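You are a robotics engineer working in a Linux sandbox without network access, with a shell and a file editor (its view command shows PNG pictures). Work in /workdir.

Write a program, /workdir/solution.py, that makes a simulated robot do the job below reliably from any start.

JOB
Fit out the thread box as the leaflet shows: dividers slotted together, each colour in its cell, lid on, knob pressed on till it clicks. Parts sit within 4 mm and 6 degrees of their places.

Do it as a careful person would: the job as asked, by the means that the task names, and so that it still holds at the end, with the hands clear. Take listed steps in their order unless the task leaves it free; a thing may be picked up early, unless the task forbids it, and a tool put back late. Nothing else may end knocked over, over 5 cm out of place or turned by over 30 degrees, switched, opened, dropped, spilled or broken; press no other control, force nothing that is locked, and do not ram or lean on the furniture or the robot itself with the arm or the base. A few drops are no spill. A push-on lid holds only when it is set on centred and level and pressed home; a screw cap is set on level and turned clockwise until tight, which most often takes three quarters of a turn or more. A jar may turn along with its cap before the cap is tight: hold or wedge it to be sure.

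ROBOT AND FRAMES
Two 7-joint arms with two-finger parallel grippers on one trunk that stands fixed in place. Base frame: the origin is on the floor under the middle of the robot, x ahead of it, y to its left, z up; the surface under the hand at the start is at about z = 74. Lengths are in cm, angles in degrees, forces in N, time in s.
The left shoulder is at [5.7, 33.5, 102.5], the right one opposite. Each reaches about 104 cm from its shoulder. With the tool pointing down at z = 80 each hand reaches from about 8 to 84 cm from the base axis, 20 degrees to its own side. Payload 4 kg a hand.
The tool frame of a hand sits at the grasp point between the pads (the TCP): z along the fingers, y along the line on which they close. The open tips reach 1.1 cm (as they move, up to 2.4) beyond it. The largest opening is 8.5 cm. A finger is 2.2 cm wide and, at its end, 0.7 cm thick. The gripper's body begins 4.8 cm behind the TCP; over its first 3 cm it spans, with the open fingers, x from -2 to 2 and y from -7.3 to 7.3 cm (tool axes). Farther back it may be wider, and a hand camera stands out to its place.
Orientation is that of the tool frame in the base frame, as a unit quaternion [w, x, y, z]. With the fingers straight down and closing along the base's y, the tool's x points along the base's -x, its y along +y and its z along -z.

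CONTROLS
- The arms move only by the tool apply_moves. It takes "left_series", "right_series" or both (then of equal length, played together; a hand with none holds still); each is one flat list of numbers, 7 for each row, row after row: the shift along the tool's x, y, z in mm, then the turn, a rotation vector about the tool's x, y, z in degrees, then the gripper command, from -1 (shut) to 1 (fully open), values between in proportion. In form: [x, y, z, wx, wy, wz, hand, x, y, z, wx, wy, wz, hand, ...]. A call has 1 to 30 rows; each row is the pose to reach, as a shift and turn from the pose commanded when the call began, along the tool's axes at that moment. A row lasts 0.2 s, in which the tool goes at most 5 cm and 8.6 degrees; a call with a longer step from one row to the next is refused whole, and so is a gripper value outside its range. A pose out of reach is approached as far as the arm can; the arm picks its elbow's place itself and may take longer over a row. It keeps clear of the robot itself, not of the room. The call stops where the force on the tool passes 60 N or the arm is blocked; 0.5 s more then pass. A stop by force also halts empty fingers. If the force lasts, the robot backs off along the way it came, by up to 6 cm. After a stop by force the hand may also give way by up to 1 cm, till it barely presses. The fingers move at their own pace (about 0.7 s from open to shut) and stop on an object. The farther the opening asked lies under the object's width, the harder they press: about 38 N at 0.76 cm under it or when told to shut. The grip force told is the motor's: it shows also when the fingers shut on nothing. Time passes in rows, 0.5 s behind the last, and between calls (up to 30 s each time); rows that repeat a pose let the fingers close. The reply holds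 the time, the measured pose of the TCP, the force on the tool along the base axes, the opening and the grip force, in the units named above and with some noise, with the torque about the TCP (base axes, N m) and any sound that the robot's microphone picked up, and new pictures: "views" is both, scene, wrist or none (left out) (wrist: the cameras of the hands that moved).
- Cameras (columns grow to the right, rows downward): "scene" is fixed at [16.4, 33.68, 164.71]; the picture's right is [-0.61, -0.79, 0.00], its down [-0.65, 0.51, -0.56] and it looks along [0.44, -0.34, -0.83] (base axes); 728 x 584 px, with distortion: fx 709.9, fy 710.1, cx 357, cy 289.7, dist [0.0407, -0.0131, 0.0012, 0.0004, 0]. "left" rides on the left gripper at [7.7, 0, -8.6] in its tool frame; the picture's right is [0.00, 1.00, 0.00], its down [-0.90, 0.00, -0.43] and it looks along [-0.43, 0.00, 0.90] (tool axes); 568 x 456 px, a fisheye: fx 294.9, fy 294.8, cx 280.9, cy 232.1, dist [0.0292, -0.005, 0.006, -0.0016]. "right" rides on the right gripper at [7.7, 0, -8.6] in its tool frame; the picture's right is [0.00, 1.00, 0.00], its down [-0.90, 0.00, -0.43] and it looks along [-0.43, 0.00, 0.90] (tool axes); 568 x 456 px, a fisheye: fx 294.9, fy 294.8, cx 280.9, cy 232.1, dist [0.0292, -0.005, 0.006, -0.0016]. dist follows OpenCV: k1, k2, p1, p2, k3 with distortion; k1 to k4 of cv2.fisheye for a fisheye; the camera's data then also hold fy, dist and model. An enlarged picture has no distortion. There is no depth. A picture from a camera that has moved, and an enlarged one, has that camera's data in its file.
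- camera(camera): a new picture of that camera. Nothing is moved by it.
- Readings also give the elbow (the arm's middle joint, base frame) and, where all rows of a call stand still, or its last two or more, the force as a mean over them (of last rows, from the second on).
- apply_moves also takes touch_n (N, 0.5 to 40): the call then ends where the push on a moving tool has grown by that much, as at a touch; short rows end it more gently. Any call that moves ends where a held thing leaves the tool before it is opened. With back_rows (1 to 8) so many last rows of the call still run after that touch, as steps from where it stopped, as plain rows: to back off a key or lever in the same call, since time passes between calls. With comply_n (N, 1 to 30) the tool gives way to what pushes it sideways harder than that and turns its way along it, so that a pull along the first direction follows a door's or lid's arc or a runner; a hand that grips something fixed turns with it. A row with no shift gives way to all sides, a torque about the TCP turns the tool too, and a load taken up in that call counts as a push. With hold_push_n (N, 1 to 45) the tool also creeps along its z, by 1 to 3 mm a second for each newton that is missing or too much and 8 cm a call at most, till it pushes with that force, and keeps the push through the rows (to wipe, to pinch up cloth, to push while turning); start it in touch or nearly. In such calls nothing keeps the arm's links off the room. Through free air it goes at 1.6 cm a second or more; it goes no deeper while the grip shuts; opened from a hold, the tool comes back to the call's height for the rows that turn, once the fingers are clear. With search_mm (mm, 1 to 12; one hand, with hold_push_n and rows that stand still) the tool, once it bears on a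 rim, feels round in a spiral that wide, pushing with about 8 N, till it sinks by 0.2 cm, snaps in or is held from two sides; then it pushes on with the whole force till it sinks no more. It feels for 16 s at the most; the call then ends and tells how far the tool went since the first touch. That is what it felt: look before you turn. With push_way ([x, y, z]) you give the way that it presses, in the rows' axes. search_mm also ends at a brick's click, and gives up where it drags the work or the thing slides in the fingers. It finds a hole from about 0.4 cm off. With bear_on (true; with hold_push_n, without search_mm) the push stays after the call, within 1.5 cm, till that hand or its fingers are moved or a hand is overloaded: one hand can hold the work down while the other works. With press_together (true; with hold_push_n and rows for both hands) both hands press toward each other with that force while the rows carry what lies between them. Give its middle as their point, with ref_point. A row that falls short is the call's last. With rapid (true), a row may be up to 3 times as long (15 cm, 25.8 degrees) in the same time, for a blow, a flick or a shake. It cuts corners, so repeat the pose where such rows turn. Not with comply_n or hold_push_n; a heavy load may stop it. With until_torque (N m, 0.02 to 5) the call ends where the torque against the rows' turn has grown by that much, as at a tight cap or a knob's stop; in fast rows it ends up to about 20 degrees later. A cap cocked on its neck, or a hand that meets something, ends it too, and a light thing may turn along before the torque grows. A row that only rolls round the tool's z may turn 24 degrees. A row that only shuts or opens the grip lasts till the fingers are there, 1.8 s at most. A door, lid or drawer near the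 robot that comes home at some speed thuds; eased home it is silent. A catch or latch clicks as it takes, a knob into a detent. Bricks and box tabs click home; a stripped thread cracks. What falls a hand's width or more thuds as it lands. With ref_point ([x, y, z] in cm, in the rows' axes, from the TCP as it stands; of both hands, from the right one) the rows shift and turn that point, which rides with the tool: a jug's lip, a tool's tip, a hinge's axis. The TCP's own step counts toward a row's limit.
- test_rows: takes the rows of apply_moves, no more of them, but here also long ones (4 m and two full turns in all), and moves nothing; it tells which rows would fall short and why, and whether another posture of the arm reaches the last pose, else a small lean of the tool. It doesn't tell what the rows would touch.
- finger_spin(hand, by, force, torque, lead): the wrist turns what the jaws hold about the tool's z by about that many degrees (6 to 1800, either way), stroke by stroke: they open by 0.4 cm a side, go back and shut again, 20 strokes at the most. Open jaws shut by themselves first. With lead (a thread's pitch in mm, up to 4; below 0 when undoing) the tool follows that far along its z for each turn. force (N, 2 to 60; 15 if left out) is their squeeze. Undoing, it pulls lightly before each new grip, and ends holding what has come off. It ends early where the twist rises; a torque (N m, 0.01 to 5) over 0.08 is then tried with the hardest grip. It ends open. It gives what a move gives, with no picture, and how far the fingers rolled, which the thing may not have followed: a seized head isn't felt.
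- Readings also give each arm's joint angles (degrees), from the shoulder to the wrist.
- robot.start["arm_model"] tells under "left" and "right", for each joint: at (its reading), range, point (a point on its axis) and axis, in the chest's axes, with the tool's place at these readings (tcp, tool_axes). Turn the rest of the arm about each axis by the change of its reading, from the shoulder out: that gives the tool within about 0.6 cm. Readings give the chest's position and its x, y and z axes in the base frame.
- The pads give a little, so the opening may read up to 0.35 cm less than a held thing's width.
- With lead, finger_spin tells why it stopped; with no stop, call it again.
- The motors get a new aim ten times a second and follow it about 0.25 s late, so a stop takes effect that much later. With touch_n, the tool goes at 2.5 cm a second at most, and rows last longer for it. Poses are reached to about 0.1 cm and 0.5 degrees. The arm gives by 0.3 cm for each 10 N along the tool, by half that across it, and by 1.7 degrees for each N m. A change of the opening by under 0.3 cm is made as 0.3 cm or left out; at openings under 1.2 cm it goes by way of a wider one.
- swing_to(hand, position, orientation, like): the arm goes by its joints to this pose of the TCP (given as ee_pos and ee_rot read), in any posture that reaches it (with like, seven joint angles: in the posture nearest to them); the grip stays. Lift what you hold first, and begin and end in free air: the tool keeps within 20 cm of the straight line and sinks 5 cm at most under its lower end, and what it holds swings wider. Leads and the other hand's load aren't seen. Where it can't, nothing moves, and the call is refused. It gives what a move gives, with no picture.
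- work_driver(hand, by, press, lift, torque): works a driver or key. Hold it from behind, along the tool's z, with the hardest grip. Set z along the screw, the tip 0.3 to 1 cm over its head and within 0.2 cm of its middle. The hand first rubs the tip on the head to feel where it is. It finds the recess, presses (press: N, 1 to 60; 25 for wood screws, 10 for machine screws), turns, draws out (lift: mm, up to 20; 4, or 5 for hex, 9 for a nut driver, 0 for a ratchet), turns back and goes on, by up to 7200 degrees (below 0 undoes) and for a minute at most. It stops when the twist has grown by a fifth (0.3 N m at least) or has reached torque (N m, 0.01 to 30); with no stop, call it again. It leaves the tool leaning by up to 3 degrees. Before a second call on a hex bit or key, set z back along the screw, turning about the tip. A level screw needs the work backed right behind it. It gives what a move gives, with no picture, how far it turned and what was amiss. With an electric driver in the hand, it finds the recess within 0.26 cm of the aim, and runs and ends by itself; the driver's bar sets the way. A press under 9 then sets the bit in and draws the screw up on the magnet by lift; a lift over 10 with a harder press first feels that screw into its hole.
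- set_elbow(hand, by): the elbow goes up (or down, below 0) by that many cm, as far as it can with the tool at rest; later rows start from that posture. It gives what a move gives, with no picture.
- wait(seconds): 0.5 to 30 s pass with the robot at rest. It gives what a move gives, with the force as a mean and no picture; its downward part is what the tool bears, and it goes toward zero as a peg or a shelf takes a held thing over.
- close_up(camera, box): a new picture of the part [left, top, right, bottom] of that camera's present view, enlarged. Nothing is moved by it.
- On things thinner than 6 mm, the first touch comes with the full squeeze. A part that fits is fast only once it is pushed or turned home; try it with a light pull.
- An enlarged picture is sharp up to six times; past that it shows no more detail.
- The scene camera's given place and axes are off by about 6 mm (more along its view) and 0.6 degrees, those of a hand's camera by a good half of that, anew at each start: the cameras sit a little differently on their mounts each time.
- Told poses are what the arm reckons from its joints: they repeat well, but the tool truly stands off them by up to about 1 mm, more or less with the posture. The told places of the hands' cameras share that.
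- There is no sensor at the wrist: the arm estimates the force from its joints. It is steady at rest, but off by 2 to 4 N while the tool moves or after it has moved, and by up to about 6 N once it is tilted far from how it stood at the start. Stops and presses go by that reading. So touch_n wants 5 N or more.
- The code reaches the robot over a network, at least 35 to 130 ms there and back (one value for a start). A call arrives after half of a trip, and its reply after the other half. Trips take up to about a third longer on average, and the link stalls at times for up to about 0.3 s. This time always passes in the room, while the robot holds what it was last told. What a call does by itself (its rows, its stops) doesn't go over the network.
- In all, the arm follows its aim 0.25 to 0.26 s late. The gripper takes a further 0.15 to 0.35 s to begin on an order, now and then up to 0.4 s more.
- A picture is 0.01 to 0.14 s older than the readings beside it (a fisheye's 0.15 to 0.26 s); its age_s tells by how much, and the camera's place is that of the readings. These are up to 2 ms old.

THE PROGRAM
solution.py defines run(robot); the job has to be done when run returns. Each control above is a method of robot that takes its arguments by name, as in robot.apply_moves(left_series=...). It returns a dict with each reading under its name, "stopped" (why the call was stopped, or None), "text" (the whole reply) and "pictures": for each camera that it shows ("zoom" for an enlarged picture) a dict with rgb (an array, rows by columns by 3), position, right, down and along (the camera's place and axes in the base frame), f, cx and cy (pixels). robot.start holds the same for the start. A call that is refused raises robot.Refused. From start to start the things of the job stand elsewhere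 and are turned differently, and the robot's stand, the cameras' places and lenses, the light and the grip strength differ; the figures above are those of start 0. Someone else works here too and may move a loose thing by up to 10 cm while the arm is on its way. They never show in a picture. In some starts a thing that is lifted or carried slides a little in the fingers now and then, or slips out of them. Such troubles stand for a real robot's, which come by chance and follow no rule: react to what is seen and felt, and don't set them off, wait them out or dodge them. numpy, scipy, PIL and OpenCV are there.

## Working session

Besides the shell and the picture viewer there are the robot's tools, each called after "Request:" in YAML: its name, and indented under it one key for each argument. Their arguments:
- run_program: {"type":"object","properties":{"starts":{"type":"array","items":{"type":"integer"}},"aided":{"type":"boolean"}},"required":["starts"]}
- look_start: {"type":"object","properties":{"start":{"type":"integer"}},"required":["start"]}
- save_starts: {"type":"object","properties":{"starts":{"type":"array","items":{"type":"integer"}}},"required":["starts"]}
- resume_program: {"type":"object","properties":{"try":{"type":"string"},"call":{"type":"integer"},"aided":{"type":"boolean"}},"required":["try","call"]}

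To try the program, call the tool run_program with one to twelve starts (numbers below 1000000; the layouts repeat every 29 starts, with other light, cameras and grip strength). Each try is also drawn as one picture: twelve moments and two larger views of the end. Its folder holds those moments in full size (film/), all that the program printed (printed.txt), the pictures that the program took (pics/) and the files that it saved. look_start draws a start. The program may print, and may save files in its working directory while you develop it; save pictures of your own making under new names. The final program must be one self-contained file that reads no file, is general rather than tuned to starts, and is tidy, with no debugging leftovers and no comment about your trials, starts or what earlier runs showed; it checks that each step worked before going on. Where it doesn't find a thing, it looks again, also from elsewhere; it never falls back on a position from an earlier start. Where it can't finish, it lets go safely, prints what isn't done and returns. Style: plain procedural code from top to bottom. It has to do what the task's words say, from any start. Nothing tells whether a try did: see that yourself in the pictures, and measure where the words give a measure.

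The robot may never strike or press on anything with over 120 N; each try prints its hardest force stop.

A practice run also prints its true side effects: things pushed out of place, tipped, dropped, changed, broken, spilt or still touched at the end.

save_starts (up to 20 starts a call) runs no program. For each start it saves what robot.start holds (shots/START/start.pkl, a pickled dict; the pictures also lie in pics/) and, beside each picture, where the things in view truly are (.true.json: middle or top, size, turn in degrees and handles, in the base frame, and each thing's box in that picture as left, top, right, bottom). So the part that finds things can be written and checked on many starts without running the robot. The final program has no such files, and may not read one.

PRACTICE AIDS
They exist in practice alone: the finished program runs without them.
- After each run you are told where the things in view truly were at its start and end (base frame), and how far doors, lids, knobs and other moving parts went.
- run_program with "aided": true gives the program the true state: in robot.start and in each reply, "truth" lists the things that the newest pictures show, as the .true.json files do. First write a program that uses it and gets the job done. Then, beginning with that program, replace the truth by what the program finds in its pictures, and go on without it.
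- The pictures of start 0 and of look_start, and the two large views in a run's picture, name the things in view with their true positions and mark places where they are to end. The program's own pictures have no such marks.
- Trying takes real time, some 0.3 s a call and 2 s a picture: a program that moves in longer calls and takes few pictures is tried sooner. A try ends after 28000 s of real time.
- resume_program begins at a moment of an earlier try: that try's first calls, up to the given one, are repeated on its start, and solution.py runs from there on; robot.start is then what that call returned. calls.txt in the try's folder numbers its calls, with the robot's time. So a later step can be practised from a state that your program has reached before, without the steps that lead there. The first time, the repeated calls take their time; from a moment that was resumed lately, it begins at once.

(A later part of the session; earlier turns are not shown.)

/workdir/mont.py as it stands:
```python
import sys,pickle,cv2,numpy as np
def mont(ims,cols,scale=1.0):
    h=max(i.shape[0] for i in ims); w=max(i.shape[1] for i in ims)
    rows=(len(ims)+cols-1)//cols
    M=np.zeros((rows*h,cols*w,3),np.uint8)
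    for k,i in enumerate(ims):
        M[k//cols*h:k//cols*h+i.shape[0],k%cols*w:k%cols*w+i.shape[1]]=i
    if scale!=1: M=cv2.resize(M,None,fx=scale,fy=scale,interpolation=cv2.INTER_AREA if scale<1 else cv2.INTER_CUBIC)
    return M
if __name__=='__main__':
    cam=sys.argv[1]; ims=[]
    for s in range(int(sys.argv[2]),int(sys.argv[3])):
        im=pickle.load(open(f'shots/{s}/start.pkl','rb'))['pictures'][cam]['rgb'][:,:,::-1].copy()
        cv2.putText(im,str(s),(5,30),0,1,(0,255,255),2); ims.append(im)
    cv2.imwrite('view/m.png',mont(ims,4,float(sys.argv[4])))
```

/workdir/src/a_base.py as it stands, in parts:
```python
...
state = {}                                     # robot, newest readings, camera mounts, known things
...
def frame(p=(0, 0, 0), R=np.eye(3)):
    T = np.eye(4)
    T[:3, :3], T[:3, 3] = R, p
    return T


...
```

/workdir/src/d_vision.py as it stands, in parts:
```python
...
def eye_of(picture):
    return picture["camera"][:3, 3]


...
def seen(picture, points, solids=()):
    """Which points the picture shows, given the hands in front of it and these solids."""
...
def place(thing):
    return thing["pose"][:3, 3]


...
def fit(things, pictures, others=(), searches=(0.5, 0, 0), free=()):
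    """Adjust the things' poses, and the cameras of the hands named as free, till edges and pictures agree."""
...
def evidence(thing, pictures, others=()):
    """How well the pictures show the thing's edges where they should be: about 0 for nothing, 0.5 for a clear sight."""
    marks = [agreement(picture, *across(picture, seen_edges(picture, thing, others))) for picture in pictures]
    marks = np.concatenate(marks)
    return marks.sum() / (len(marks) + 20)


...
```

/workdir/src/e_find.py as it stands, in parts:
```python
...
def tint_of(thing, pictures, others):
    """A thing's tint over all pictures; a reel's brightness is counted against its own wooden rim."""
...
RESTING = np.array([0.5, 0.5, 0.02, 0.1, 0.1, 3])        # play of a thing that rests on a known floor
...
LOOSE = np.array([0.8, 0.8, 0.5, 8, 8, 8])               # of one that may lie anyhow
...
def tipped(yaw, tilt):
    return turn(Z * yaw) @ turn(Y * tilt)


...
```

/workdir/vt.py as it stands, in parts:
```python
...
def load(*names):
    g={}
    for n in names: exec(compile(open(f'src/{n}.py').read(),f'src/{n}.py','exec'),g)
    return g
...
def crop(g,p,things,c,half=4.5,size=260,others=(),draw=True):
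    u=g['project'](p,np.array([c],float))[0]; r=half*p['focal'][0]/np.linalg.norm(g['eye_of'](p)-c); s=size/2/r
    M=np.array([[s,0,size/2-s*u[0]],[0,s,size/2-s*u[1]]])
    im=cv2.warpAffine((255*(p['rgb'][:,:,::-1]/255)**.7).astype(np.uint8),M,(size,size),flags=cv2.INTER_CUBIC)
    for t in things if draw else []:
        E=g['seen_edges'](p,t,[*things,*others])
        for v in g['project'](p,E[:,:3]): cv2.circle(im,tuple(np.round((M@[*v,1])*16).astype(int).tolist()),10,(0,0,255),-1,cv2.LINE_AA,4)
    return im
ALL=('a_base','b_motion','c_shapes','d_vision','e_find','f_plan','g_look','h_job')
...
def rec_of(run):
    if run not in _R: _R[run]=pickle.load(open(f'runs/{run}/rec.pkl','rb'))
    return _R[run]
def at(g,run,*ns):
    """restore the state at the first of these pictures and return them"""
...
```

```bash
cd /workdir; cat src/f_plan.py src/g_look.py
```

```text
# ---------------------------------------------------------------- where things belong, and how to take them there

ORDER = [*DIVIDERS, *THREAD, "lid", "knob"]
WIDTH = {"divider": 0.4, "reel": 3.5, "lid": 0.5, "knob": 2.4}       # where the fingers hold it
SPINS = range(0, 360, 15)
ENTRY = 4.3                                                          # so far over its place a load is clear of the box


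def places_of(name):
    """The poses that count as a thing's place: in the box, seen with its label in front, or on the lid."""
    if name == "knob":
        return [state["things"]["lid"]["pose"] @ frame(7.6 * Z, turn(Z * spin)) for spin in SPINS]
    if name == "lid":
        poses = [frame(2 * Z, turn(Z * spin)) for spin in range(0, 360, 90)]
    elif name in THREAD:
        row, column = divmod(list(THREAD).index(name), 3)
        poses = [frame((5.4 * (column - 1), 5.4 * (1 - row), 4.9), tipped(spin, flip)) for spin in SPINS for flip in (0, 180)]
    else:
        side = 2.7 if "first" in name else -2.7
        poses = [frame((0, side, 3.8), tipped(spin, 0)) if "lower" in name else frame((side, 0, 3.8), tipped(spin + 90, 180))
                 for spin in (0, 180)]
    return [state["things"]["box"]["pose"] @ pose for pose in poses]


def nearest_pose(poses, to):
    return max(poses, key=lambda pose: np.sum(pose[:3, :3] * to[:3, :3]))


def in_place(name):
    thing = state["things"][name]
    off = inverse(nearest_pose(places_of(name), thing["pose"])) @ thing["pose"]
    askew = angle_between(off[:3, 2], Z) if thing["kind"] in ("reel", "knob") else np.linalg.norm(turn_vector(off[:3, :3]))
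    if name == "lid":      # its skirt can only be down if it is round the walls
        return np.linalg.norm(off[:2, 3]) < 1 and abs(off[2, 3]) < 0.34 and askew < 5 and tilt_of(thing) < 2
    return np.linalg.norm(off[:3, 3]) < 0.34 and askew < 5


def spare_places(thing, tilts):
    """Poses with these tilts on free parts of the table, where a thing can be set down to be gripped anew."""
    spots = grid(range(38, 60, 2), range(-44, 45, 2), [TABLE])
    others = solids_of(other for other in state["things"].values() if other is not thing)
    level = np.all([ground_at(spots + rim) == TABLE for rim in circle(2.5, 0, 8)[:, :3]], 0)
    merit = np.minimum(distance_to(others, spots + 2 * Z), 13) - 0.15 * np.linalg.norm(spots - place(thing), axis=1) - 99 * ~level
    poses = []
    for _ in range(3):
        spot = spots[merit.argmax()]
        merit[np.linalg.norm(spots - spot, axis=1) < 9] = -999
        poses += [frame(spot + RESTS[thing["kind"]][abs(tilt)] * Z, tipped(spin, tilt)) for spin in range(0, 360, 30) for tilt in tilts]
    return poses


def next_places(name):
    """Lists of poses to bring a thing to next, the best first: its place, a quarter turn nearer upright, or just into the open."""
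    thing = state["things"][name]
    if stands(thing):
        return [places_of(name)]
    if thing["kind"] == "reel":
        return [spare_places(thing, (0, 180)), spare_places(thing, (90, -90))]
    if tilt_of(thing) > 125:
        return [[shifted(pose, 0.25 * Z) for pose in spare_places(thing, (90, -90))], spare_places(thing, (180,))]
    return [spare_places(thing, (0,)), spare_places(thing, (60, -60))]


def grip_at(tips, R, width):
    return frame(tips - R[:, 2] * tip_reach(width), R)


def divider_grips(pose):
    """By the middle of its top edge; a hand that has to lean tips the divider over its bottom edge as it shuts."""
    for end, pitch, roll in itertools.product((0, 180), range(-45, 50, 5), range(-24, 25, 4)):
        foot = frame(pose[:3, 3] - 1.8 * Z, turn(Z * (heading(pose[:3, 0]) + end)))
        leaning = foot @ frame(R=turn(X * roll))
        grip = leaning @ grip_at(3.6 * Z + 1.6 * aim(0, pitch)[:, 2], aim(0, pitch), 0.4)
        yield grip, leaning @ inverse(foot) @ pose, 2 + 0.07 * abs(roll), (roll / 10) ** 2 + (pitch / 35) ** 2


def lid_grips(pose):
    """By its peg, with the fingers' lowest corner on the collar."""
    for yaw, pitch in itertools.product(SPINS, range(-25, 26, 5)):
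        R = aim(yaw, pitch)
        tips = carry(pose, (6.45 + 0.6 * np.sin(np.radians(abs(pitch)))) * Z) + 0.5 * np.sign(pitch) * R[:, 0]
        yield grip_at(tips, R, 0.5), pose, 1.5, (pitch / 8) ** 2


def round_grips(thing):
    """Across the axis of a reel or the knob: from any side when it stands, else from either end."""
    pose, upright = thing["pose"], min(tilt_of(thing), 180 - tilt_of(thing)) < 8
    axis = pose[:3, 2] * (-1 if thing["kind"] == "reel" and pose[2, 2] < 0 else 1)
    if thing["kind"] == "knob":
        choices = [(along, depth, aside, 4 * (0.55 - depth) + abs(aside))
                   for along, depth in ((0.45, 0.55), (0.45, 0.35), (0.15, 0.25)) for aside in (-0.3, 0, 0.3)]
    elif upright:
        choices = [(1.9, 0.8, 0, 0), (2.3, 0.7, 0, 0.6), (2.5, 0.5, 0, 2)]
    else:
        choices = [(along, 0.7, 0, 0) for along in (-1.4, 0, 1.4)]
    yaws = SPINS if upright else heading(axis) + np.array([0, 180])
    for yaw, pitch, (along, depth, aside, cost) in itertools.product(yaws, (-45, -30, -15, 0, 15, 30, 45, 60), choices):
        R = aim(yaw, pitch)
        grip = grip_at(place(thing) + along * axis + R @ (aside, 0, depth), R, WIDTH[thing["kind"]])
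        square = unit(np.cross(R[:, 1], pose[:3, 2]))
        gripped = frame(place(thing), np.stack([square, np.cross(pose[:3, 2], square), pose[:3, 2]], 1))
        yield grip, gripped, WIDTH[thing["kind"]] + 1.5, cost + (pitch / 35) ** 2


def hand_line(T):
    return carry(T, np.outer((0, -10, -20, -30), Z))


def reach_cost(hand, T, alone=False):
    """The arm's strain at T and a little above it; inf where it can't get, or comes near the wall or the other hand."""
    apart = np.linalg.norm(hand_line(T)[:, None] - hand_line(tool(OTHER[hand])), axis=-1).min()
    if (apart < 16 and not alone) or carry(T, hand_points(8.5))[:, 1].min() < state["wall"] + 1.5:
        return np.inf
    camera_low = max(-0.5 - T[2, 0], 0)
    return max(posture(hand, T)[1], posture(hand, shifted(T, ENTRY * Z))[1]) + 30 * camera_low ** 2


def room_cost(T, openings, obstacles):
    """Grows as the hand comes near the obstacles; inf where it would touch them or the ground."""
    local = np.vstack([hand_points(round(opening, 1)) for opening in openings])
    points, allowance = carry(T, local), 0.05 * np.maximum(-local[:, 2], 0)
    low = points[:, 2] < TABLE + 13
    points, allowance = points[low], allowance[low]
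    near = [solid for solid in obstacles if np.linalg.norm(solid[0][:3, 3] - T[:3, 3]) < 15 + solid[1].max()]
    room = (distance_to(near, points) - allowance).min() if near else 9
    floor = (points[:, 2] - ground_at(points) - allowance).min()
    return (0.6 / room) ** 2 + 0.15 / floor if room > 0.1 and floor > 0.1 else np.inf


def pose_costs(hand, thing):
    """A function that tells how hard a tool pose is for this hand, with the thing between fingers that open so far."""
    obstacles, known = solids_of(other for other in state["things"].values() if other is not thing), {}
    if thing["kind"] != "lid" and "lid" in state["things"]:
        obstacles += placed([block((0, 0, 6.3), (8, 8, 0.12))], state["things"]["lid"]["pose"])      # its window

    def cost(T, opening):
        key = (np.rint(T[:3] * 20 + 0.123).astype(int).tobytes(), opening)
        if key not in known:
            known[key] = reach_cost(hand, T) if T[2, 2] < -0.4 else np.inf
            if np.isfinite(known[key]):
                known[key] += room_cost(T, (WIDTH[thing["kind"]], opening), obstacles)
                known[key] += sum(3 for bad in state["shunned"] if np.allclose(T, bad, atol=[0.3, 0.3, 0.3, 2]))
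        return known[key]
    return cost


def best_goal(cost, thing, hold, goals, start):
    """The cost of the easiest of the goal poses for a thing held like this by a tool now at start, and that pose."""
    ends = [goal @ inverse(hold) for goal in goals]
    costs = [cost(end, WIDTH[thing["kind"]] + 0.9) + 0.2 * np.linalg.norm(end[:3, 0] - start[:3, 0]) for end in ends]
    return min(costs), goals[np.argmin(costs)]


def plan_carry(hand, thing, goals):
    """The easiest way for this hand to take the thing and set it down in one of the goal poses; its cost is inf if there is none."""
    kind, cost = thing["kind"], pose_costs(hand, thing)
    grips = divider_grips(thing["pose"]) if kind == "divider" else lid_grips(thing["pose"]) if kind == "lid" else round_grips(thing)
    grips = sorted(((extra + cost(grip, opening), grip, pose, opening) for grip, pose, opening, extra in grips), key=lambda g: g[0])
    best = dict(cost=np.inf)
    for first, grip, pose, opening in grips:
        if first >= best["cost"]:
            break
        hold = inverse(grip) @ pose
        total = first + best_goal(cost, thing, hold, goals, grip)[0]
        if total < best["cost"]:
            best = dict(cost=total, hand=hand, thing=thing, grip=inverse(thing["pose"]) @ grip, hold=hold, opening=opening, goals=goals)
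    return best


def viewpoint(hand, eye, target, alone=False):
    """The easiest tool pose with the camera at eye and the target well in its picture, or None."""
    poses = [frame(eye - R @ LENS[:3, 3], R) for R in (aim(*angles) for angles in grid(SPINS, range(-30, 46, 15)))]
    askance = [angle_between(carry(inverse(T @ LENS), target), (0, -0.1, 1)) for T in poses]
    costs = [reach_cost(hand, T, alone) + (angle / 15) ** 2 if angle < 35 else np.inf for T, angle in zip(poses, askance)]
    return poses[np.argmin(costs)] if min(costs) < 12 else None


# ---------------------------------------------------------------- getting about and looking

VIEWS = [((60, 12, 108), -80, 0), ((42, 10, 106), 0, 25), ((64, 8, 108), -20, 25),       # the left camera's place, yaw and pitch
         ((70, 32, 108), 0, 25), ((46, 38, 108), 0, 25), ((58, 32, 108), 75, 15)]
VIEW_SHIFTS = [(0, 0, 0), (-3, 4, -4), (3, -3, -3)]


def is_held(thing):
    return bool(state["load"]) and state["load"]["thing"] is thing


def aloft(hand, T):
    """T, shifted till the hand and its load pass over everything and keep off the wall."""
    points, load = hand_points(round(state["opening"][hand], 1)), state["load"]
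    if load and load["hand"] == hand:
        points = np.vstack([points, carry(load["hold"], SHAPES[load["thing"]["kind"]]["edges"][:, :3])])
    tops = [heights(thing).max() for thing in state["things"].values() if not is_held(thing)]
    bounds = (-np.inf, state["wall"] + 1.5, max([TABLE + 7.2, *tops]) + 1.4)
    return shifted(T, np.maximum(bounds - carry(T, points).min(0), 0))


def expect_free(stopped):
    load = state["load"]
    if load and gap(load["hand"]) < 0.4 * WIDTH[load["thing"]["kind"]]:
        state["load"] = None
        state["things"].pop(load["name"])
        raise Setback(f"the {load['name']} slipped out of the fingers")
    if stopped:
        raise Setback(stopped)


def rise(hand):
    clear = aloft(hand, tool(hand))
    if clear[2, 3] > tool(hand)[2, 3] + 0.3:
        expect_free(move(hand, clear, step=1.5))


def travel(hand, goal):
    """Rise clear of everything and go to the pose goal, or to just above it in a posture that suits the way down."""
    rise(hand)
    high = aloft(hand, goal)
    if np.allclose(high, tool(hand), atol=[0.02, 0.02, 0.02, 0.3]) and high[2, 3] < goal[2, 3] + 0.1:
        return
    down = [shifted(high, -depth * Z) for depth in np.linspace(0, high[2, 3] - goal[2, 3], 4)]
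    for _ in range(5):
        way = [aloft(hand, T) for T in way_to(hand, high, 4.0)] + [high]
        count = steer_elbow(hand, way + down)
        part = way[:min(count if count > len(way) else max(count - 2, 0), 30)]
        expect_free(part and send(hand, part))
        if count == len(way + down) and len(part) == len(way):
            return
    like = posture(hand, high)[0]
    if like is None:
        raise Setback(f"the {hand} arm can't get where it should")
    expect_free(move(hand, shifted(tool(hand), 6 * Z)))
    expect_free(swing(hand, shifted(high, 6 * Z), like))
    expect_free(move(hand, high))


def open_wide(hand):
    rise(hand)
    if state["opening"][hand] < 8.5:
        set_opening(hand, 8.5)


def parking(hand):
    return frame((44, 31 * SIDE[hand], 102), aim(0))


def park():
    for hand in sorted(SIDE, key=lambda hand: tool(hand)[2, 3]):
        travel(hand, parking(hand))


def photo(hand, target=None, span=15):
    """A picture by the hand's camera; with a target, an enlarged one that spans so far round that."""
    lens = dict(state["lens"][hand], camera=tool(hand) @ LENS)
    if target is not None:
        half = span * lens["focal"] / np.linalg.norm(target - eye_of(lens))
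        corners = np.clip(project(lens, target) + [-half, half], 0, lens["size"] - 1).astype(int)
        if np.ptp(corners, axis=0).min() > 60:
            return picture_from(call("close_up", camera=hand, box=corners.ravel().tolist())["pictures"]["zoom"], hand)
    return picture_from(call("camera", camera=hand)["pictures"][hand], hand)


def watch_box(hand):
    """Take the idle hand out of the way, to where its camera sees the box and what is held over it from the side."""
    box = place(state["things"]["box"])
    pose = viewpoint(hand, box + (-20, 29 * SIDE[hand], 30), box + 8 * Z, alone=True)
    open_wide(hand)
    travel(hand, parking(hand) if pose is None else pose)


def look_from(eyes, target):
    """Pictures of the target from those of the eyes that the hand on its side can reach."""
    hand, pictures = near_hand(np.mean([target, *eyes], 0)), []
    watch_box(OTHER[hand])
    open_wide(hand)
    for eye in eyes:
        pose = viewpoint(hand, eye, target) if eye[0] < 82 else None
        if pose is not None:
            travel(hand, pose)
            pictures.append(photo(hand))
    return pictures


def near_hand(point):
    return "left" if point[1] > place(state["things"]["box"])[1] else "right"


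def survey(shift):
    """Pictures of the whole table, by the hands that are free."""
    pictures = []
    park()
    for hand, side in SIDE.items():
        if not (state["load"] and state["load"]["hand"] == hand):
            open_wide(hand)
            for eye, yaw, pitch in VIEWS:
                R = aim(side * yaw, pitch)
                travel(hand, frame(np.add(eye, shift) * (1, side, 1) - R @ LENS[:3, 3], R))
                pictures.append(photo(hand))
            travel(hand, parking(hand))
    return pictures


def contents():
    """The things in and on the box."""
    into_box = inverse(state["things"]["box"]["pose"])
    return {name: thing for name, thing in state["things"].items()
            if name != "box" and not is_held(thing) and abs(carry(into_box, place(thing))[:2]).max() < 8}


def base_name():
    """What shows where the box is: the box itself, or its lid once that covers it."""
    return "lid" if "lid" in state["done"] else "box"


def move_box(pose):
    """Note a new pose of the base; the box and all that it holds go along."""
    change = pose @ inverse(state["things"][base_name()]["pose"])
    for thing in [state["things"]["box"], *contents().values()]:
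        thing["pose"] = change @ thing["pose"]


def refit(name, pictures, play=None, free=()):
    """Bring what is known of a thing's pose up to date; False if the pictures don't show it there."""
    thing = state["things"][name]
    trial = dict(thing, play=thing["play"] if play is None else play)
    others = [other for other in state["things"].values() if other is not thing]
    fit([trial], pictures, others, (0.7, 0.25, 0, 0), free)
    if evidence(trial, pictures, others) < 0.8 * CLEAR[thing["kind"]]:
        return False
    settle(trial)
    if name == base_name():
        move_box(trial["pose"])
    thing.update(trial)
    return True


def confirm(name, pictures):
    """See where a thing has ended: in its place, if the pictures bear that out about as well as any pose near it."""
    thing, others = state["things"][name], [other for key, other in state["things"].items() if key != name]
    there = dict(thing, pose=nearest_pose(places_of(name), thing["pose"]), play=RESTING / 4)
    fit([there], pictures, others, (0.2, 0, 0))
    found = refit(name, pictures, UPRIGHT)
    if evidence(there, pictures, others) < max(0.8 * CLEAR[thing["kind"]], found * evidence(thing, pictures, others) - 0.06):
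        return found
    thing.update(there, play=RESTING)
    return True


def find_box_again(pictures):
    """Look for a box that has been shifted."""
    things, base = state["things"], base_name()
    state["things"] = {}
    search([base], pictures, *AREA, [TABLE + 2 * (base == "lid")])
    found, state["things"] = state["things"].get(base), things
    if not found:
        raise Setback("the box is not to be seen")
    move_box(nearest_pose([found["pose"] @ frame(R=turn(Z * spin)) for spin in range(0, 360, 90)], things[base]["pose"]))


def first_look(pictures):
    things = state["things"]
    calibrate(pictures)
    if "box" not in things:
        raise Setback("the box is not to be seen")
    search(NAMES, pictures, *AREA, FLOORS[:2])
    map_ground(pictures)
    for pair in (DIVIDERS[:2], DIVIDERS[2:]):
        if all(name in things for name in pair):
            things.update(zip(pair, sorted((things[name] for name in pair), key=lambda thing: place(thing)[0])))


def recheck(names, pictures):
    """Forget those of these things that the pictures don't show, and take up again the steps that have come undone."""
    for name in names:
        if not (confirm if name in state["done"] else refit)(name, pictures):
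            del state["things"][name]
        if name in state["done"] and not (name in state["things"] and in_place(name)):
            state["done"].remove(name)


def take_stock(shift):
    """Survey the table: check the things that are known and look for the others."""
    things, pictures, base = state["things"], survey(shift), base_name()
    if "box" not in things:
        return first_look(pictures)
    if not refit(base, pictures):
        find_box_again(pictures)
    if not state["load"]:
        recheck([name for name in ORDER if name in things and (name not in state["done"] or (name in THREAD and base == "box"))], pictures)
        middle = place(things["box"])[:2]
        search(NAMES, pictures, middle - 12, middle + 12, FLOORS[2:4] if base == "box" else FLOORS[4:])
        search(NAMES, pictures, *AREA, FLOORS[:2])


def find_front():
    """Turn the box's frame so that its front is the side with the label."""
    box = state["things"]["box"]
    options = [dict(box, pose=box["pose"] @ frame(R=turn(Z * half))) for half in (0, 180)]
    pictures = []
    for aside in (0, 8, -8):
        for option in options:
            eye, label = carry(option["pose"], [(aside, -25, 24), (0, -9.5, 1)])
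            pictures += look_from([eye], label) if eye[0] < 82 else []
        front, back = (max(label_marks(pictures, option), default=0.45) for option in options)
        if abs(front - back) > 0.3:
            box["pose"], state["front_known"] = options[int(back > front)]["pose"], True
            return
    raise Setback("the box's label is not to be seen")


def inspect(name):
    """Make out how a small or tumbled thing lies, from close by on several sides."""
    things = state["things"]
    middle = place(things[name])
    pictures = look_from([middle + turn(Z * bearing) @ (8, 0, 21) for bearing in (60, 180, 300)], middle)
    if len(pictures) > 1:
        floors = [floor for floor in FLOORS if 0 < middle[2] - floor < 4]
        del things[name]
        search([name], pictures, middle[:2] - 5, middle[:2] + 5, floors, attitudes=[True])
    if name not in things:
        raise Setback(f"the {name} is no longer where it was")
```

```bash
cd /workdir; cat src/h_job.py src/dev_log.py; cat vt.py w4.py tr.sh
```

```text
# ---------------------------------------------------------------- the job

IN_HAND = np.array([0.4, 0.05, 0.4, 1, 8, 1])            # play of a held thing, along the tool's axes
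TOUCH = {"divider": 14, "reel": 8, "lid": 10, "knob": 7}     # force at which a thing counts as set down
MOST_SETBACKS = 8
THREADING = [(0.08, 4.9, 6), (0.08, 3.4, 6), (0.45, 3.4, 6), (0.45, 2.9, 0), (0.35, 2.5, 0)]   # along, up and tilt


def lower(hand, goal, touch):
    """Go down to the pose goal till something is touched; how far above it the hand has stopped."""
    move(hand, goal, step=0.45, touch_n=touch)
    expect_free(None)
    return tool(hand)[2, 3] - goal[2, 3]


def make_plan(name):
    thing = state["things"][name]
    hand = near_hand(place(thing))
    for hand in (hand, OTHER[hand]):
        watch_box(OTHER[hand])
        plans = []
        for goals in next_places(name):
            plans.append(plan_carry(hand, thing, goals))
            if plans[-1]["cost"] < 6:
                break
        plan = min(plans, key=lambda plan: plan["cost"])
        if np.isfinite(plan["cost"]):
            return dict(plan, name=name, final=stands(thing))
    raise Setback(f"no hand can get at the {name}")


def close_in(plan):
    """Bring the open hand just over the thing, looking at it twice on the way; at a divider, from its near side."""
    hand, name, thing = plan["hand"], plan["name"], plan["thing"]
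    aside = thing["pose"][:3, 1] * np.sign((state["shoulder"][hand] - place(thing)) @ thing["pose"][:3, 1]) * (name in DIVIDERS)
    travel(hand, shifted(thing["pose"] @ plan["grip"], 9 * aside))
    found = refit(name, [photo(hand)])
    if found and name in DIVIDERS:
        travel(hand, shifted(thing["pose"] @ plan["grip"], 4.5 * aside))
    elif found:
        found = lower(hand, shifted(thing["pose"] @ plan["grip"], 2.4 * Z), 8) < 0.4
    if not (found and refit(name, [photo(hand)])):
        raise Setback(f"the {name} is no longer where it was")
    if name in DIVIDERS:
        travel(hand, thing["pose"] @ plan["grip"])
    else:
        move(hand, shifted(thing["pose"] @ plan["grip"], 2.2 * Z))


def take(name):
    if name == "knob" or not stands(state["things"][name]):
        inspect(name)
    plan = make_plan(name)
    hand, thing = plan["hand"], plan["thing"]
    rise(hand)
    set_opening(hand, plan["opening"])
    close_in(plan)
    sink = 0.25 * (name == "lid")
    if lower(hand, shifted(thing["pose"] @ plan["grip"], -sink * Z), 8) > sink + 0.25:
        state["shunned"].append(thing["pose"] @ plan["grip"])
        raise Setback(f"the fingers met something at the {name}")
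    set_opening(hand, 0)
    if not 0.45 * WIDTH[thing["kind"]] < gap(hand) < WIDTH[thing["kind"]] + 0.3:
        set_opening(hand, plan["opening"])
        raise Setback(f"the fingers missed the {name}")
    state["load"] = dict(plan, origin=thing["pose"])
    rise(hand)


def both_views(hand, base):
    """Pictures by the working hand and by the watching one, whose camera is matched to the other's on the base."""
    target = (place(state["things"][base]) + tool(hand)[:3, 3]) / 2
    pictures = [photo(hand), photo(OTHER[hand], target)]
    expect_free(None)
    if not refit(base, pictures, free=[OTHER[hand]]):
        raise Setback(f"the {base} is no longer where it was")
    return pictures


def refit_hold(pictures):
    """See how the load sits between the fingers now."""
    load = state["load"]
    thing, T = load["thing"], tool(load["hand"])
    others = [other for other in state["things"].values() if other is not thing]
    trial = dict(thing, play=IN_HAND, axes=T[:3, :3])
    fit([trial], pictures, others, searches=(0.7, 0.4, 0.2, 0, 0))
    if evidence(trial, pictures, others) > 0.6 * CLEAR[thing["kind"]]:
        thing["pose"], load["hold"] = trial["pose"], inverse(T) @ trial["pose"]


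def end_pose(choose):
    """The tool pose that puts the load where it is to go: chosen anew, or turned as little as need be."""
    load = state["load"]
    hand, thing = load["hand"], load["thing"]
    goals = places_of(load["name"]) if load["final"] else load["goals"]
    cost, goal = best_goal(pose_costs(hand, thing), thing, load["hold"], goals, tool(hand)) if choose else (np.inf, None)
    if np.isinf(cost):
        least = min(np.linalg.norm(goal[:3, 3] - place(thing)) for goal in goals)
        goal = nearest_pose([goal for goal in goals if np.linalg.norm(goal[:3, 3] - place(thing)) < least + 1], thing["pose"])
    return goal @ inverse(load["hold"])


def thread_in(hand, end):
    """Put a divider in one end first: that end finds its guide and the wall, and then the other end has room."""
    goal = end @ state["load"]["hold"]
    levels = [frame(goal[:3, 3], turn(Z * (heading(goal[:3, 0]) + half))) for half in (0, 180)]
    ways = [[level @ frame((along, 0, up), turn(Y * tilt)) @ inverse(level) @ end for along, up, tilt in THREADING] for level in levels]
    way = min(ways, key=lambda way: posture(hand, way[0])[1])
    if lower(hand, way[0], 8) > 0.4:
        return False
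    poses = [frame(a[:3, 3] + share * (b - a)[:3, 3], turn(share * turn_vector(b[:3, :3] @ a[:3, :3].T)) @ a[:3, :3])
             for a, b in zip(way, way[1:]) for share in np.arange(1, 7) / 6]
    if send(hand, poses, touch_n=TOUCH["divider"]):
        return False
    return lower(hand, shifted(way[-1], -(THREADING[-1][1] + 0.1) * Z), TOUCH["divider"]) < 1.6


def set_down(hand, end):
    """Lower the load till it stands; False if it is held up on the way."""
    load = state["load"]
    if load["final"] and load["name"] in DIVIDERS:
        return thread_in(hand, end)
    entry = shifted(end, Z * (ENTRY if load["final"] and load["name"] != "knob" else 1.5))
    return lower(hand, entry, 8) < 0.4 and lower(hand, shifted(end, -0.15 * Z), TOUCH[load["thing"]["kind"]]) < 0.5


def press_home(hand, name):
    """Press a divider down with the shut fingertips, and feel by their height that it is seated."""
    move(hand, shifted(tool(hand), 3.2 * Z), step=1)
    set_opening(hand, 0)
    top = place(state["things"]["box"])[2] + 5.6
    tips = carry(tool(hand), grid((-1.1, 1.1), [0], [tip_reach(0)]))
    seated = shifted(tool(hand), (top - tips[:, 2].min()) * Z)
    for depth in (0.4, 0.9):
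        if lower(hand, shifted(seated, -depth * Z), 38) < depth + 0.15:
            return
    raise Setback(f"the {name} does not go right down")


def put():
    """Set the load down, aiming by both cameras, and check where it has ended."""
    load = state["load"]
    hand, name, thing = load["hand"], load["name"], load["thing"]
    watch_box(OTHER[hand])
    state["heard"] = ""
    for attempt in range(5):
        travel(hand, end_pose(True))
        refit_hold(both_views(hand, base_name()) if load["final"] else [photo(hand), photo(OTHER[hand], place(thing))])
        end = end_pose(False)
        near = np.allclose(end[:3, :3], tool(hand)[:3, :3], atol=0.2) and np.allclose(end[:2, 3], tool(hand)[:2, 3], atol=2.5)
        if near and set_down(hand, end):
            break
        state["shunned"] += [end] * (attempt > 1)
    else:
        raise Setback(f"the {name} does not go down into its place")
    state["load"] = None
    set_opening(hand, gap(hand) + (3 if name == "lid" else 1.1))
    if load["final"] and name in DIVIDERS:
        press_home(hand, name)
    rise(hand)
    if not load["final"]:
        found = refit(name, [photo(hand), photo(OTHER[hand], place(thing))], LOOSE)
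    elif name == "lid":
        found = both_views(hand, "lid")
    else:
        found = confirm(name, both_views(hand, base_name()))
    if not found:
        raise Setback(f"the {name} is not where it was set down")


def check_contents():
    """Look into the full box from two sides before it is shut."""
    middle = place(state["things"]["box"]) + 6 * Z
    pictures = look_from([middle + (-7, 7, 22), middle + (-7, -5, 22)], middle)
    if not (pictures and refit("box", pictures)):
        raise Setback("the box is no longer where it was")
    recheck(THREAD, pictures)
    state["contents_checked"] = THREAD.keys() <= set(state["done"])


def press_knob():
    """Press on the knob with the shut fingers till it clicks."""
    top, options = carry(state["things"]["knob"]["pose"], 1.03 * Z), []
    for hand, yaw, pitch in itertools.product(SIDE, SPINS, range(-25, 26, 5)):
        R = aim(yaw, pitch)
        T = grip_at(top + R @ (0.9 * np.sign(pitch), 0, 0), R, 0)
        options.append((reach_cost(hand, T) + (pitch / 10) ** 2 + 0.2 * np.linalg.norm((T - tool(hand))[:3, 0]), hand, T))
    _, hand, T = min(options, key=lambda option: option[0])
    watch_box(OTHER[hand])
    rise(hand)
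    set_opening(hand, 0)
    travel(hand, T)
    lower(hand, shifted(T, -0.3 * Z), 6)
    for force in (27, 34):
        if "snap" not in state["heard"]:
            send(hand, [tool(hand)] * 10, hold_push_n=force, push_way=(-T[2, :3]).tolist())
    move(hand, shifted(tool(hand), 5 * Z), step=1)
    open_wide(hand)
    if not (confirm("knob", both_views(hand, "lid")) and in_place("knob") and "snap" in state["heard"]):
        raise Setback("the knob has not clicked on")


def not_done():
    return [name for name in ORDER if name not in state["done"]]


def next_step():
    """Do the next thing that the leaflet asks for."""
    name = not_done()[0]
    if state["load"]:
        put()
    elif not state["front_known"]:
        find_front()
    elif name not in state["things"]:
        raise Setback(f"the {name} is not to be seen")
    elif in_place(name):
        if name == "knob":
            press_knob()
        state["done"].append(name)
    elif name == "lid" and not state["contents_checked"]:
        check_contents()
    else:
        take(name)


def put_back():
    """Set a load that can't be placed down again where it came from."""
    if state["load"]:
        state["load"].update(final=False, goals=[state["load"]["origin"]])
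        put()


def work(look_anew=True):
    """Go through the leaflet's steps; after a setback, look at everything anew."""
    setbacks = 0
    for _ in range(150):
        if setbacks > MOST_SETBACKS or not not_done():
            return
        try:
            if look_anew:
                take_stock(VIEW_SHIFTS[setbacks % len(VIEW_SHIFTS)])
            look_anew = False
            next_step()
        except (Setback, state["robot"].Refused) as setback:
            print(f"Setback: {setback}.")
            setbacks, look_anew = setbacks + 1, True


def finish():
    for step in (put_back, park):
        with contextlib.suppress(Setback, state["robot"].Refused):
            step()
    print("Not done: " + ", ".join(not_done()) + "." if not_done() else "The thread box is fitted out.")


def run(robot):
    start_state(robot)
    for hand in SIDE:
        swing(hand, parking(hand), posture(hand, parking(hand))[0])
    work()
    finish()

import sys as _sys, pickle as _pickle, time as _time, traceback as _tb
np.set_printoptions(precision=2,suppress=True,linewidth=250)
_log=open('trace.txt','w'); _call=call; _n=[0]; _truth={}; _rec=[]
def note(*a): print(*a,file=_log,flush=True)
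def call(name,**kw):
    r=_call(name,**kw); _n[0]+=1
    if name in('camera','close_up'):
        if r.get('truth') is not None: _truth[kw['camera']]=(_n[0],r['truth'])
        return r
    hand=kw.get('hand') or ('left' if 'left_series' in kw else 'right' if 'right_series' in kw else state.get('_h','left')); state['_h']=hand
    T=tool(hand); f=_sys._getframe(1); st=[]
    while f and len(st)<6:
        if f.f_code.co_name not in('send','move','w','<module>','run','next_step','_run_code','_run_module_as_main'): st.append(f.f_code.co_name)
        f=f.f_back
    o={k:v for k,v in kw.items() if k not in('left_series','right_series','position','orientation','like','hand','push_way')}
    note(f"#{_n[0]} t{r['time_s']:.0f} {'<'.join(st[:2])} {hand[0]} n{len(kw.get(hand+'_series',[]))//7} {o or ''} p{r[hand+'_ee_pos']} y{heading(np.cross(Z,T[:3,1])):.0f}p{np.degrees(np.arcsin(T[2,0])):.0f}r{np.degrees(np.arcsin(T[2,1])):.0f} F{r[hand+'_ft_force']} g{gap(hand)} q{[round(v) for v in r[hand+'_joint angles']]} e{r[hand+'_elbow'][1]:.0f}"+(f" d{10*(T[:3,3]-state['_goal'][:3,3]).round(2)}{turn_vector(T[:3,:3]@state['_goal'][:3,:3].T).round(1)}" if name=='apply_moves' else ''), r['stopped'] or '', ' '.join(l for l in r['text'].split('\n') if l and not l.startswith(('time_s','left','right','chest','stopped'))))
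    return r
_send=send
def send(hand,poses,**o):
    state['_goal']=poses[-1]; r=_send(hand,poses,**o); return r
def _cmp(name,t):
    k=t['kind']; c=carry(t['pose'],(0,0,{'box':2.8,'lid':3.6}.get(k,0)))
    s=f"{name} {c} y{heading(t['pose'][:3,0]):.1f} t{tilt_of(t):.1f}"
    C=[(n,v) for n,tr in _truth.values() for v in tr if (name+' reel'==v['name'] if k=='reel' else k in v['name'] and not(k=='lid' and 'knob' in v['name']))]
    if C:
        C=[x for x in C if x[0]>=_n[0]-1] or C
        n,v=min(C,key=lambda x:np.linalg.norm(c-x[1]['centre'])+(1e-3*(_n[0]-x[0])))
        s+=f" | err{c-v['centre']} y{v['yaw']} t{v['tilt']}"+(' OLD' if n<_n[0]-1 else '')
    return s
_photo=photo
def photo(hand,target=None,span=15):
    if _sys._getframe(2).f_code.co_name=='inspect': photo(hand,_sys._getframe(1).f_locals['target'],9)
    p=_photo(hand,target,span); p['n']=_n[0]; key=hand if p['bend'] is not None else 'zoom'
    _rec.append(dict(n=_n[0],hand=hand,reply={k:v for k,v in state['reply'].items() if k not in('pictures','text')},data={k:v for k,v in state['reply']['pictures'][key].items() if k!='rgb'},
       state=_pickle.dumps({k:v for k,v in state.items() if k not in('robot','reply','ground')})))
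    return p
_refit=refit
def refit(name,pictures,play=None,free=()):
    t=state['things'][name]; b=t['pose']; ok=_refit(name,pictures,play,free)
    if len(pictures)<5 or not ok: note('   refit',[p['n'] for p in pictures][:3],'OK' if ok else 'FAILED',f"ev{evidence(t,pictures,state['things'].values()):.2f} moved{np.linalg.norm(t['pose'][:3,3]-b[:3,3]):.2f}",_cmp(name,t))
    return ok
_rh=refit_hold
def refit_hold(pictures):
    L=state['load']; b=L['hold']; pre=_cmp(L['name'],L['thing']); e0=evidence(L['thing'],pictures,state['things'].values()); r=_rh(pictures)
    note('   hold',[p['n'] for p in pictures],f"ev{e0:.2f}>{evidence(L['thing'],pictures,state['things'].values()):.2f} d{L['hold'][:3,3]-b[:3,3]}{turn_vector(L['hold'][:3,:3]@b[:3,:3].T)} before",pre.split('|')[-1],'after',_cmp(L['name'],L['thing']))
    return r
_cf=confirm
def confirm(name,pictures):
    ok=_cf(name,pictures); t=state['things'][name]
    note('   confirm',ok,in_place(name),f"ev{evidence(t,pictures,state['things'].values()):.2f}",_cmp(name,t)); return ok
_ts=take_stock
def take_stock(*a):
    _ts(*a); note('STOCK',[n for n in NAMES if n not in state['things']],'missing; wall',state['wall'])
    for n,t in state['things'].items(): note('    ',_cmp(n,t),f"ev{t['evidence']:.2f}")
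_mp=make_plan
def make_plan(name):
    p=_mp(name); note(f"PLAN {name} {p['hand']} cost {p['cost']:.1f} final {p['final']} from",_cmp(name,p['thing'])); return p
_lm=label_marks
def label_marks(*a):
    r=_lm(*a); note('   label',np.array(r)); return r
_S=Setback.__init__
def _si(self,*a): _S(self,*a); note('SETBACK',*a)
Setback.__init__=_si
_ns=next_step; _steps={}
def next_step():
    _steps[_n[0]]=_pickle.dumps({k:v for k,v in state.items() if k not in('robot','reply')}); note('STEP at',_n[0]); _ns()
_run=run
def run(robot):
    t0=_time.time()
    try:
        if robot.start['time_s']>1:
            n,s=_pickle.load(open('/workdir/resume.pkl','rb')); _n[0]=n; state.update(_pickle.loads(s),robot=robot,reply=robot.start); work(False); finish()
        else: _run(robot)
    except Exception: note(_tb.format_exc()); print(_tb.format_exc()[-600:])
    note('END',round(_time.time()-t0),'s',round(_time.process_time()),'cpu'); _pickle.dump(dict(rec=_rec,steps=_steps,ground=state.get('ground')),open('rec.pkl','wb'))
# offline helpers for vision tests
import sys,pickle,glob,time,cv2,numpy as np
from mont import mont
def load(*names):
    g={}
    for n in names: exec(compile(open(f'src/{n}.py').read(),f'src/{n}.py','exec'),g)
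    return g
def pics_of(g,L):
    P=[]
    for l in L:
        h=l['hand']; x,y,z,w=g['Rotation'].from_matrix(l['tool'][:3,:3]).as_quat()
        g['state']['reply']={h+'_ee_rot':(w,x,y,z),h+'_ee_pos':l['tool'][:3,3],h+'_finger_gap':l['gap']}; o=g['OTHER'][h]; g['state']['reply'].update({o+'_ee_rot':(0,1,0,0),o+'_ee_pos':(34,31*g['SIDE'][o],106),o+'_finger_gap':8.5})
        P.append(g['picture_from'](l['pic'],h))
    return P
def survey_log(s):
    return pickle.load(open(sorted(glob.glob(f'runs/*_start{s}/log.pkl'))[-1],'rb'))
def truth_of(L):
    T={}
    for l in L:
        for t in l['truth'] or []: T[t['name']+(str(round(t['centre'][0])) if 'div' in t['name'] else '')]=t
    return T
def overlay(g,p,things,others=(),sc=2,gam=.7):
    im=(255*(p['rgb'][:,:,::-1]/255)**gam).astype(np.uint8); im=cv2.resize(im,None,fx=sc,fy=sc,interpolation=cv2.INTER_CUBIC)
    for t in things:
        E=g['seen_edges'](p,t,[*things,*others])
        for u in g['project'](p,E[:,:3]): cv2.circle(im,tuple(np.round(((u+.5)*sc-.5)*16).astype(int).tolist()),10,(0,0,255),-1,cv2.LINE_AA,4)
    return im
def crop(g,p,things,c,half=4.5,size=260,others=(),draw=True):
    u=g['project'](p,np.array([c],float))[0]; r=half*p['focal'][0]/np.linalg.norm(g['eye_of'](p)-c); s=size/2/r
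    M=np.array([[s,0,size/2-s*u[0]],[0,s,size/2-s*u[1]]])
    im=cv2.warpAffine((255*(p['rgb'][:,:,::-1]/255)**.7).astype(np.uint8),M,(size,size),flags=cv2.INTER_CUBIC)
    for t in things if draw else []:
        E=g['seen_edges'](p,t,[*things,*others])
        for v in g['project'](p,E[:,:3]): cv2.circle(im,tuple(np.round((M@[*v,1])*16).astype(int).tolist()),10,(0,0,255),-1,cv2.LINE_AA,4)
    return im
ALL=('a_base','b_motion','c_shapes','d_vision','e_find','f_plan','g_look','h_job')
_R={}
def rec_of(run):
    if run not in _R: _R[run]=pickle.load(open(f'runs/{run}/rec.pkl','rb'))
    return _R[run]
def at(g,run,*ns):
    """restore the state at the first of these pictures and return them"""
    R=rec_of(run); P=[]; files=sorted(glob.glob(f'runs/{run}/pics/*.png')); files=[f for f in files if not f.split('/')[-1].startswith('000')]
    for n in ns[::-1]:
        i,r=next((i,r) for i,r in enumerate(R['rec']) if r['n']==n)
        g['state'].update(pickle.loads(r['state']),reply=r['reply'],ground=R['ground'])
        assert r['hand'] in files[i] or 'zoom' in files[i],(files[i],r['hand'])
        p=g['picture_from'](dict(r['data'],rgb=cv2.imread(files[i])[:,:,::-1].copy()),r['hand']); p['truth']=r['reply'].get('truth'); p['n']=n; P.insert(0,p)
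    return P
def true_thing(g,P,name,near):
    k=g['kind_of'](name); off={'box':2.8,'lid':3.6}.get(k,0)
    C=[v for p in P for v in p['truth'] or [] if (name+' reel'==v['name'] if k=='reel' else k in v['name'] and not(k=='lid' and 'knob' in v['name']))]
    v=min(C,key=lambda v:np.linalg.norm(near-v['centre']))
    return dict(kind=k,pose=g['frame'](np.array(v['centre'])-[0,0,off],g['turn']((0,0,v['yaw']))@g['turn']((v['tilt'],0,0))))
from vt import *
import re
g=load(*ALL); globals().update(g); np.set_printoptions(precision=2,suppress=True)
for run,n0 in [('020_start9',93),('020_start23',69)]:
    R=rec_of(run); ns=[r['n'] for r in R['rec'] if r['n']>n0][:12]
    P=at(g,run,*ns); t0=time.time()
    C=candidates('divider',True,P,*AREA,[74.,74.6]); print(run,time.time()-t0)
    for c in C[:5]: print(place(c),round(heading(c['pose'][:3,0])),round(tilt_of(c)),round(c['evidence'],2),round(misfit('second lower divider',c,P),2),overlap(c,list(state['things'].values())))
run='020_start27'; R=rec_of(run); P=at(g,run,*[r['n'] for r in R['rec']][:12]); st=pickle.loads(R['rec'][12]['state']); state.update(st)
for p in P: p['camera']=p['told']@state['mount'][p['hand']]
for pose in guesses('reel',True,P,(35,-48),(50,-32),74.)[:6]:
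    t=dict(kind='reel',pose=pose,play=LOOSE); fit([t],P,searches=(1,.5,.3,0,0)); print(pose[:3,3],place(t),round(tilt_of(t)),round(evidence(t,P),2),heights(t).min())
print(np.array(scan(P,*AREA,76,oblong(2.7, 1.7, 0, 0.2), range(0, 180, 10),step=.2,blur=1.3)[:14]).round().tolist())
t=dict(kind='reel',pose=frame((42.4,-40.1,75.75),tipped(0,90)),play=LOOSE); fit([t],P); print(place(t),evidence(t,P),tint_of(t,P,[]))
#!/bin/bash
R=${1:-$(ls -d runs/* | tail -1)}
grep -v '^#[0-9]* camera\|^#[0-9]* close_up' $R/trace.txt | sed 's/; the commanded pose[^;]*\(got\|one\)//; s/<run//; s/stopped in row \([0-9]*\) ([a-z]* hand): the force on the tool changed by as much as was asked/TOUCH\1/; s/ {}//'
```

```bash
cd /workdir; export OMP_NUM_THREADS=1; ./tr.sh runs/020_start27 | grep -v '^#' | head -40 | cut -c1-200; time python3 w4.py
```

```text
STOCK ['green'] missing; wall -59.5
     box [61.27  0.89 76.8 ] y0.9 t0.0 | err[ 0.07 -0.01  0.  ] y-179.0 t0 ev0.44
     lid [ 68.22 -28.09  78.27] y0.0 t0.5 | err[0.12 0.01 0.07] y-90.0 t0 ev0.57
     orange [58.26 38.26 77.5 ] y-0.0 t0.0 | err[-0.04  0.06  0.  ] y-90.0 t0 ev0.43
     yellow [48.73 38.34 77.5 ] y0.0 t0.0 | err[-0.07  0.04  0.  ] y-17.0 t0 ev0.46
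     blue [58.21 14.93 77.5 ] y0.0 t0.0 | err[0.01 0.03 0.  ] y-164.0 t0 ev0.41
     purple [ 49.59 -17.17  77.5 ] y0.0 t0.0 | err[ 0.09 -0.07  0.  ] y-179.0 t0 ev0.42
     pink [56.98 23.23 77.5 ] y0.0 t0.0 | err[-0.02  0.03  0.  ] y-91.0 t0 ev0.38
     white [49.69 19.14 77.5 ] y0.0 t0.0 | err[-0.01  0.04  0.  ] y-7.0 t0 ev0.37
     black [58.18 29.74 77.5 ] y-0.0 t0.0 | err[-0.02  0.04  0.  ] y111.0 t0 ev0.40
     red [42.2  31.22 75.75] y87.7 t90.0 | err[-0.1   0.02  0.05] y-93.0 t90 ev0.35
     first lower divider [64.94 28.29 76.4 ] y90.1 t0.0 | err[0.04 0.09 0.  ] y-90.0 t0 ev0.38
     second lower divider [68.74 28.28 76.42] y90.1 t0.0 | err[0.04 0.08 0.02] y-90.0 t0 ev0.35
     first upper divider [72.55 28.28 76.4 ] y-89.9 t180.0 | err[0.05 0.08 0.  ] y-90.0 t180 ev0.37
     second upper divider [76.36 28.29 76.4 ] y-89.8 t180.0 | err[ 0.06  0.09 -0.  ] y-90.0 t180 ev0.34
     knob [ 54.82 -46.64  75.1 ] y0.0 t0.0 | err[ 0.12  0.36 -0.  ] y-151.0 t180 ev0.29
STEP at 28
   label [0.]
   label []
STEP at 34
PLAN first lower divider left cost 0.8 final True from first lower divider [64.94 28.29 76.4 ] y90.1 t0.0 | err[0.04 0.09 0.  ] y-90.0 t0
   refit [37] OK ev0.39 moved0.02 first lower divider [64.94 28.27 76.4 ] y90.1 t0.0 | err[ 0.04  0.07 -0.  ] y-90.0 t0
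   refit [39] OK ev0.40 moved0.09 first lower divider [65.   28.21 76.4 ] y90.2 t0.0 | err[ 0.1   0.01 -0.  ] y-90.0 t0
STEP at 43
   refit [45, 46] OK ev0.44 moved0.06 box [61.22  0.92 76.8 ] y-179.1 t0.0 | err[0.02 0.02 0.  ] y-179.0 t0
   hold [45, 46] ev0.32>0.44 d[-0.04 -0.01 -0.07][ 0.29 -0.13 -0.36] before  err[ 0.02 -0.02  0.03] y-179.0 t0 after first lower divider [61.27 -1.81 84.4 ] y1.4 t0.2 | err[-0.03 -0.01  0.1 ] y-179.0 
   refit [55, 56] OK ev0.42 moved0.26 box [61.47  0.9  76.8 ] y-178.8 t0.0 | err[-0.03 -0.    0.  ] y-179.0 t0
   refit [55, 56] OK ev0.33 moved0.28 first lower divider [61.55 -1.74 77.8 ] y0.9 t0.0 | err[0.05 0.06 0.  ] y-179.0 t0
   confirm True True ev0.32 first lower divider [61.53 -1.76 77.8 ] y0.9 t0.0 | err[0.03 0.04 0.  ] y-179.0 t0
STEP at 56
STEP at 56
PLAN second lower divider left cost 0.7 final True from second lower divider [68.74 28.28 76.42] y90.1 t0.0 | err[0.04 0.08 0.02] y-90.0 t0
   refit [60] OK ev0.41 moved0.07 second lower divider [68.76 28.22 76.4 ] y89.9 t0.0 | err[ 0.06  0.02 -0.  ] y-90.0 t0
   refit [62] OK ev0.39 moved0.06 second lower divider [68.7  28.23 76.4 ] y90.1 t0.0 | err[ 0.    0.03 -0.  ] y-90.0 t0
STEP at 66
   refit [68, 69] OK ev0.45 moved0.05 box [61.5   0.86 76.8 ] y-178.8 t0.0 | err[ 0.   -0.04  0.  ] y-179.0 t0
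   hold [68, 69] ev0.36>0.48 d[-0.08 -0.01 -0.02][ 0.2  -0.2  -0.25] before  err[ 0.04  0.01 -0.  ] y-178.0 t0 after second lower divider [61.46  3.52 84.42] y1.7 t0.3 | err[-0.04  0.02  0.02] y-178.0
   refit [78, 79] OK ev0.44 moved0.26 box [61.75  0.95 76.8 ] y-179.1 t0.0 | err[-0.05  0.05  0.  ] y-179.0 t0
   refit [78, 79] OK ev0.35 moved0.29 second lower divider [61.8   3.58 77.8 ] y1.3 t0.0 | err[ 0.   -0.02  0.  ] y-179.0 t0
   confirm True True ev0.34 second lower divider [61.81  3.58 77.8 ] y0.9 t0.0 | err[ 0.01 -0.02 -0.  ] y-179.0 t0
020_start9 31.86019015312195
[69.84 30.52 76.15] 85 90 0.55 0.24 False
[69.84 30.52 76.15] 85 90 0.55 0.24 False
[69.84 30.52 76.15] 85 90 0.55 0.24 False
[69.84 30.52 76.15] 85 90 0.55 0.24 False
[69.95 30.54 75.66] 86 71 0.44 0.21 False
020_start23 28.075939893722534
[72.65 23.24 76.41] 90 180 0.36 1.05 True
[69.99 -7.59 77.5 ] -91 174 0.34 1.26 True
[76.21 23.18 76.4 ] 88 172 0.31 0.05 True
[ 67.21 -16.    76.02] -179 157 0.31 1.15 True
[76.61 -7.6  75.94] -89 166 0.3 37.98 True
[ 42.4  -40.2   75.75] [ 42.44 -40.29  75.05] 91 0.33 73.26383706633206
[ 42.4 -40.2  77.2] [ 42.37 -40.45  76.66] 46 0.07 73.46597757824333
[ 42.4 -40.2  77.2] [ 42.78 -40.33  76.49] 128 0.1 73.39436257086639
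[ 48.6  -39.    75.75] [ 48.32 -39.05  74.28] 89 0.15 72.48087059411534
[ 48.6 -39.   77.2] [ 48.15 -38.9   75.66] 44 0.12 72.44623930791995
[ 48.6 -39.   77.2] [ 48.26 -38.97  74.94] 107 0.12 72.47326469697781
[[42.0, 31.0, 0.0], [42.0, -40.0, 0.0], [57.0, -6.0, 0.0], [60.0, -6.0, 0.0], [66.0, -5.0, 0.0], [83.0, -11.0, 90.0], [62.0, -6.0, 0.0], [50.0, -62.0, 90.0], [83.0, 10.0, 70.0], [66.0, 33.0, 80.0], [75.0, -29.0, 90.0], [57.0, 7.0, 0.0], [66.0, 23.0, 100.0], [76.0, 39.0, 90.0]]
[ 42.43 -40.22  75.17] 0.3141804097274875 [-0.93 -0.34 -0.78]
real	1m2.633s
user	0m59.247s
sys	0m2.732s
```

```bash
cd /workdir; export OMP_NUM_THREADS=1; cat > w7.py <<'E'
from vt import *
g=load(*ALL); globals().update(g); np.set_printoptions(precision=2,suppress=True)
run='020_start27'; R=rec_of(run); P=at(g,run,*[r['n'] for r in R['rec']][:12]); st=pickle.loads(R['rec'][12]['state']); state.update(st)
for p in P: p['camera']=p['told']@state['mount'][p['hand']]
print([v for p in P for v in p['truth'] or [] if 'green' in v['name']][:1])
t=dict(kind='reel',pose=frame((42.4,-40.1,75.75),tipped(0,90)),play=LOOSE); fit([t],P); print(place(t),evidence(t,P),tint_of(t,P,[]))
u=dict(kind='reel',pose=frame((42.4,-40.1,75.75),tipped(0,90)),play=RESTING); fit([u],P); print(place(u),evidence(u,P),tint_of(u,P,[]))
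V=[p for p in P if seen(p,place(t)[None])[0]]
ims=[crop(g,p,[],place(u),size=300) for p in V]+[crop(g,p,[t],place(u),size=300) for p in V]+[crop(g,p,[u],place(u),size=300) for p in V]
n=len(V); cv2.imwrite('view/a.png',np.vstack([np.hstack(ims[i*n:(i+1)*n]) for i in range(3)])); print(n,[eye_of(p) for p in V])
E
python3 w7.py
```

```text
[{'name': 'green reel', 'centre': [42.4, -40.1, 75.7], 'size': [3.5, 3.5, 5.8], 'yaw': -90.0, 'tilt': 90, 'foot_top_z': [73.3, 78.2]}]
[ 42.43 -40.22  75.17] 0.31418040972914124 [-0.93 -0.34 -0.78]
[ 42.5  -40.14  75.75] 0.2928599460695058 [-0.91 -0.31 -0.78]
4 [array([ 60.39, -12.  , 108.26]), array([ 42.02, -10.38, 106.22]), array([ 45.95, -38.25, 108.18]), array([ 57.72, -32.19, 108.37])]
```

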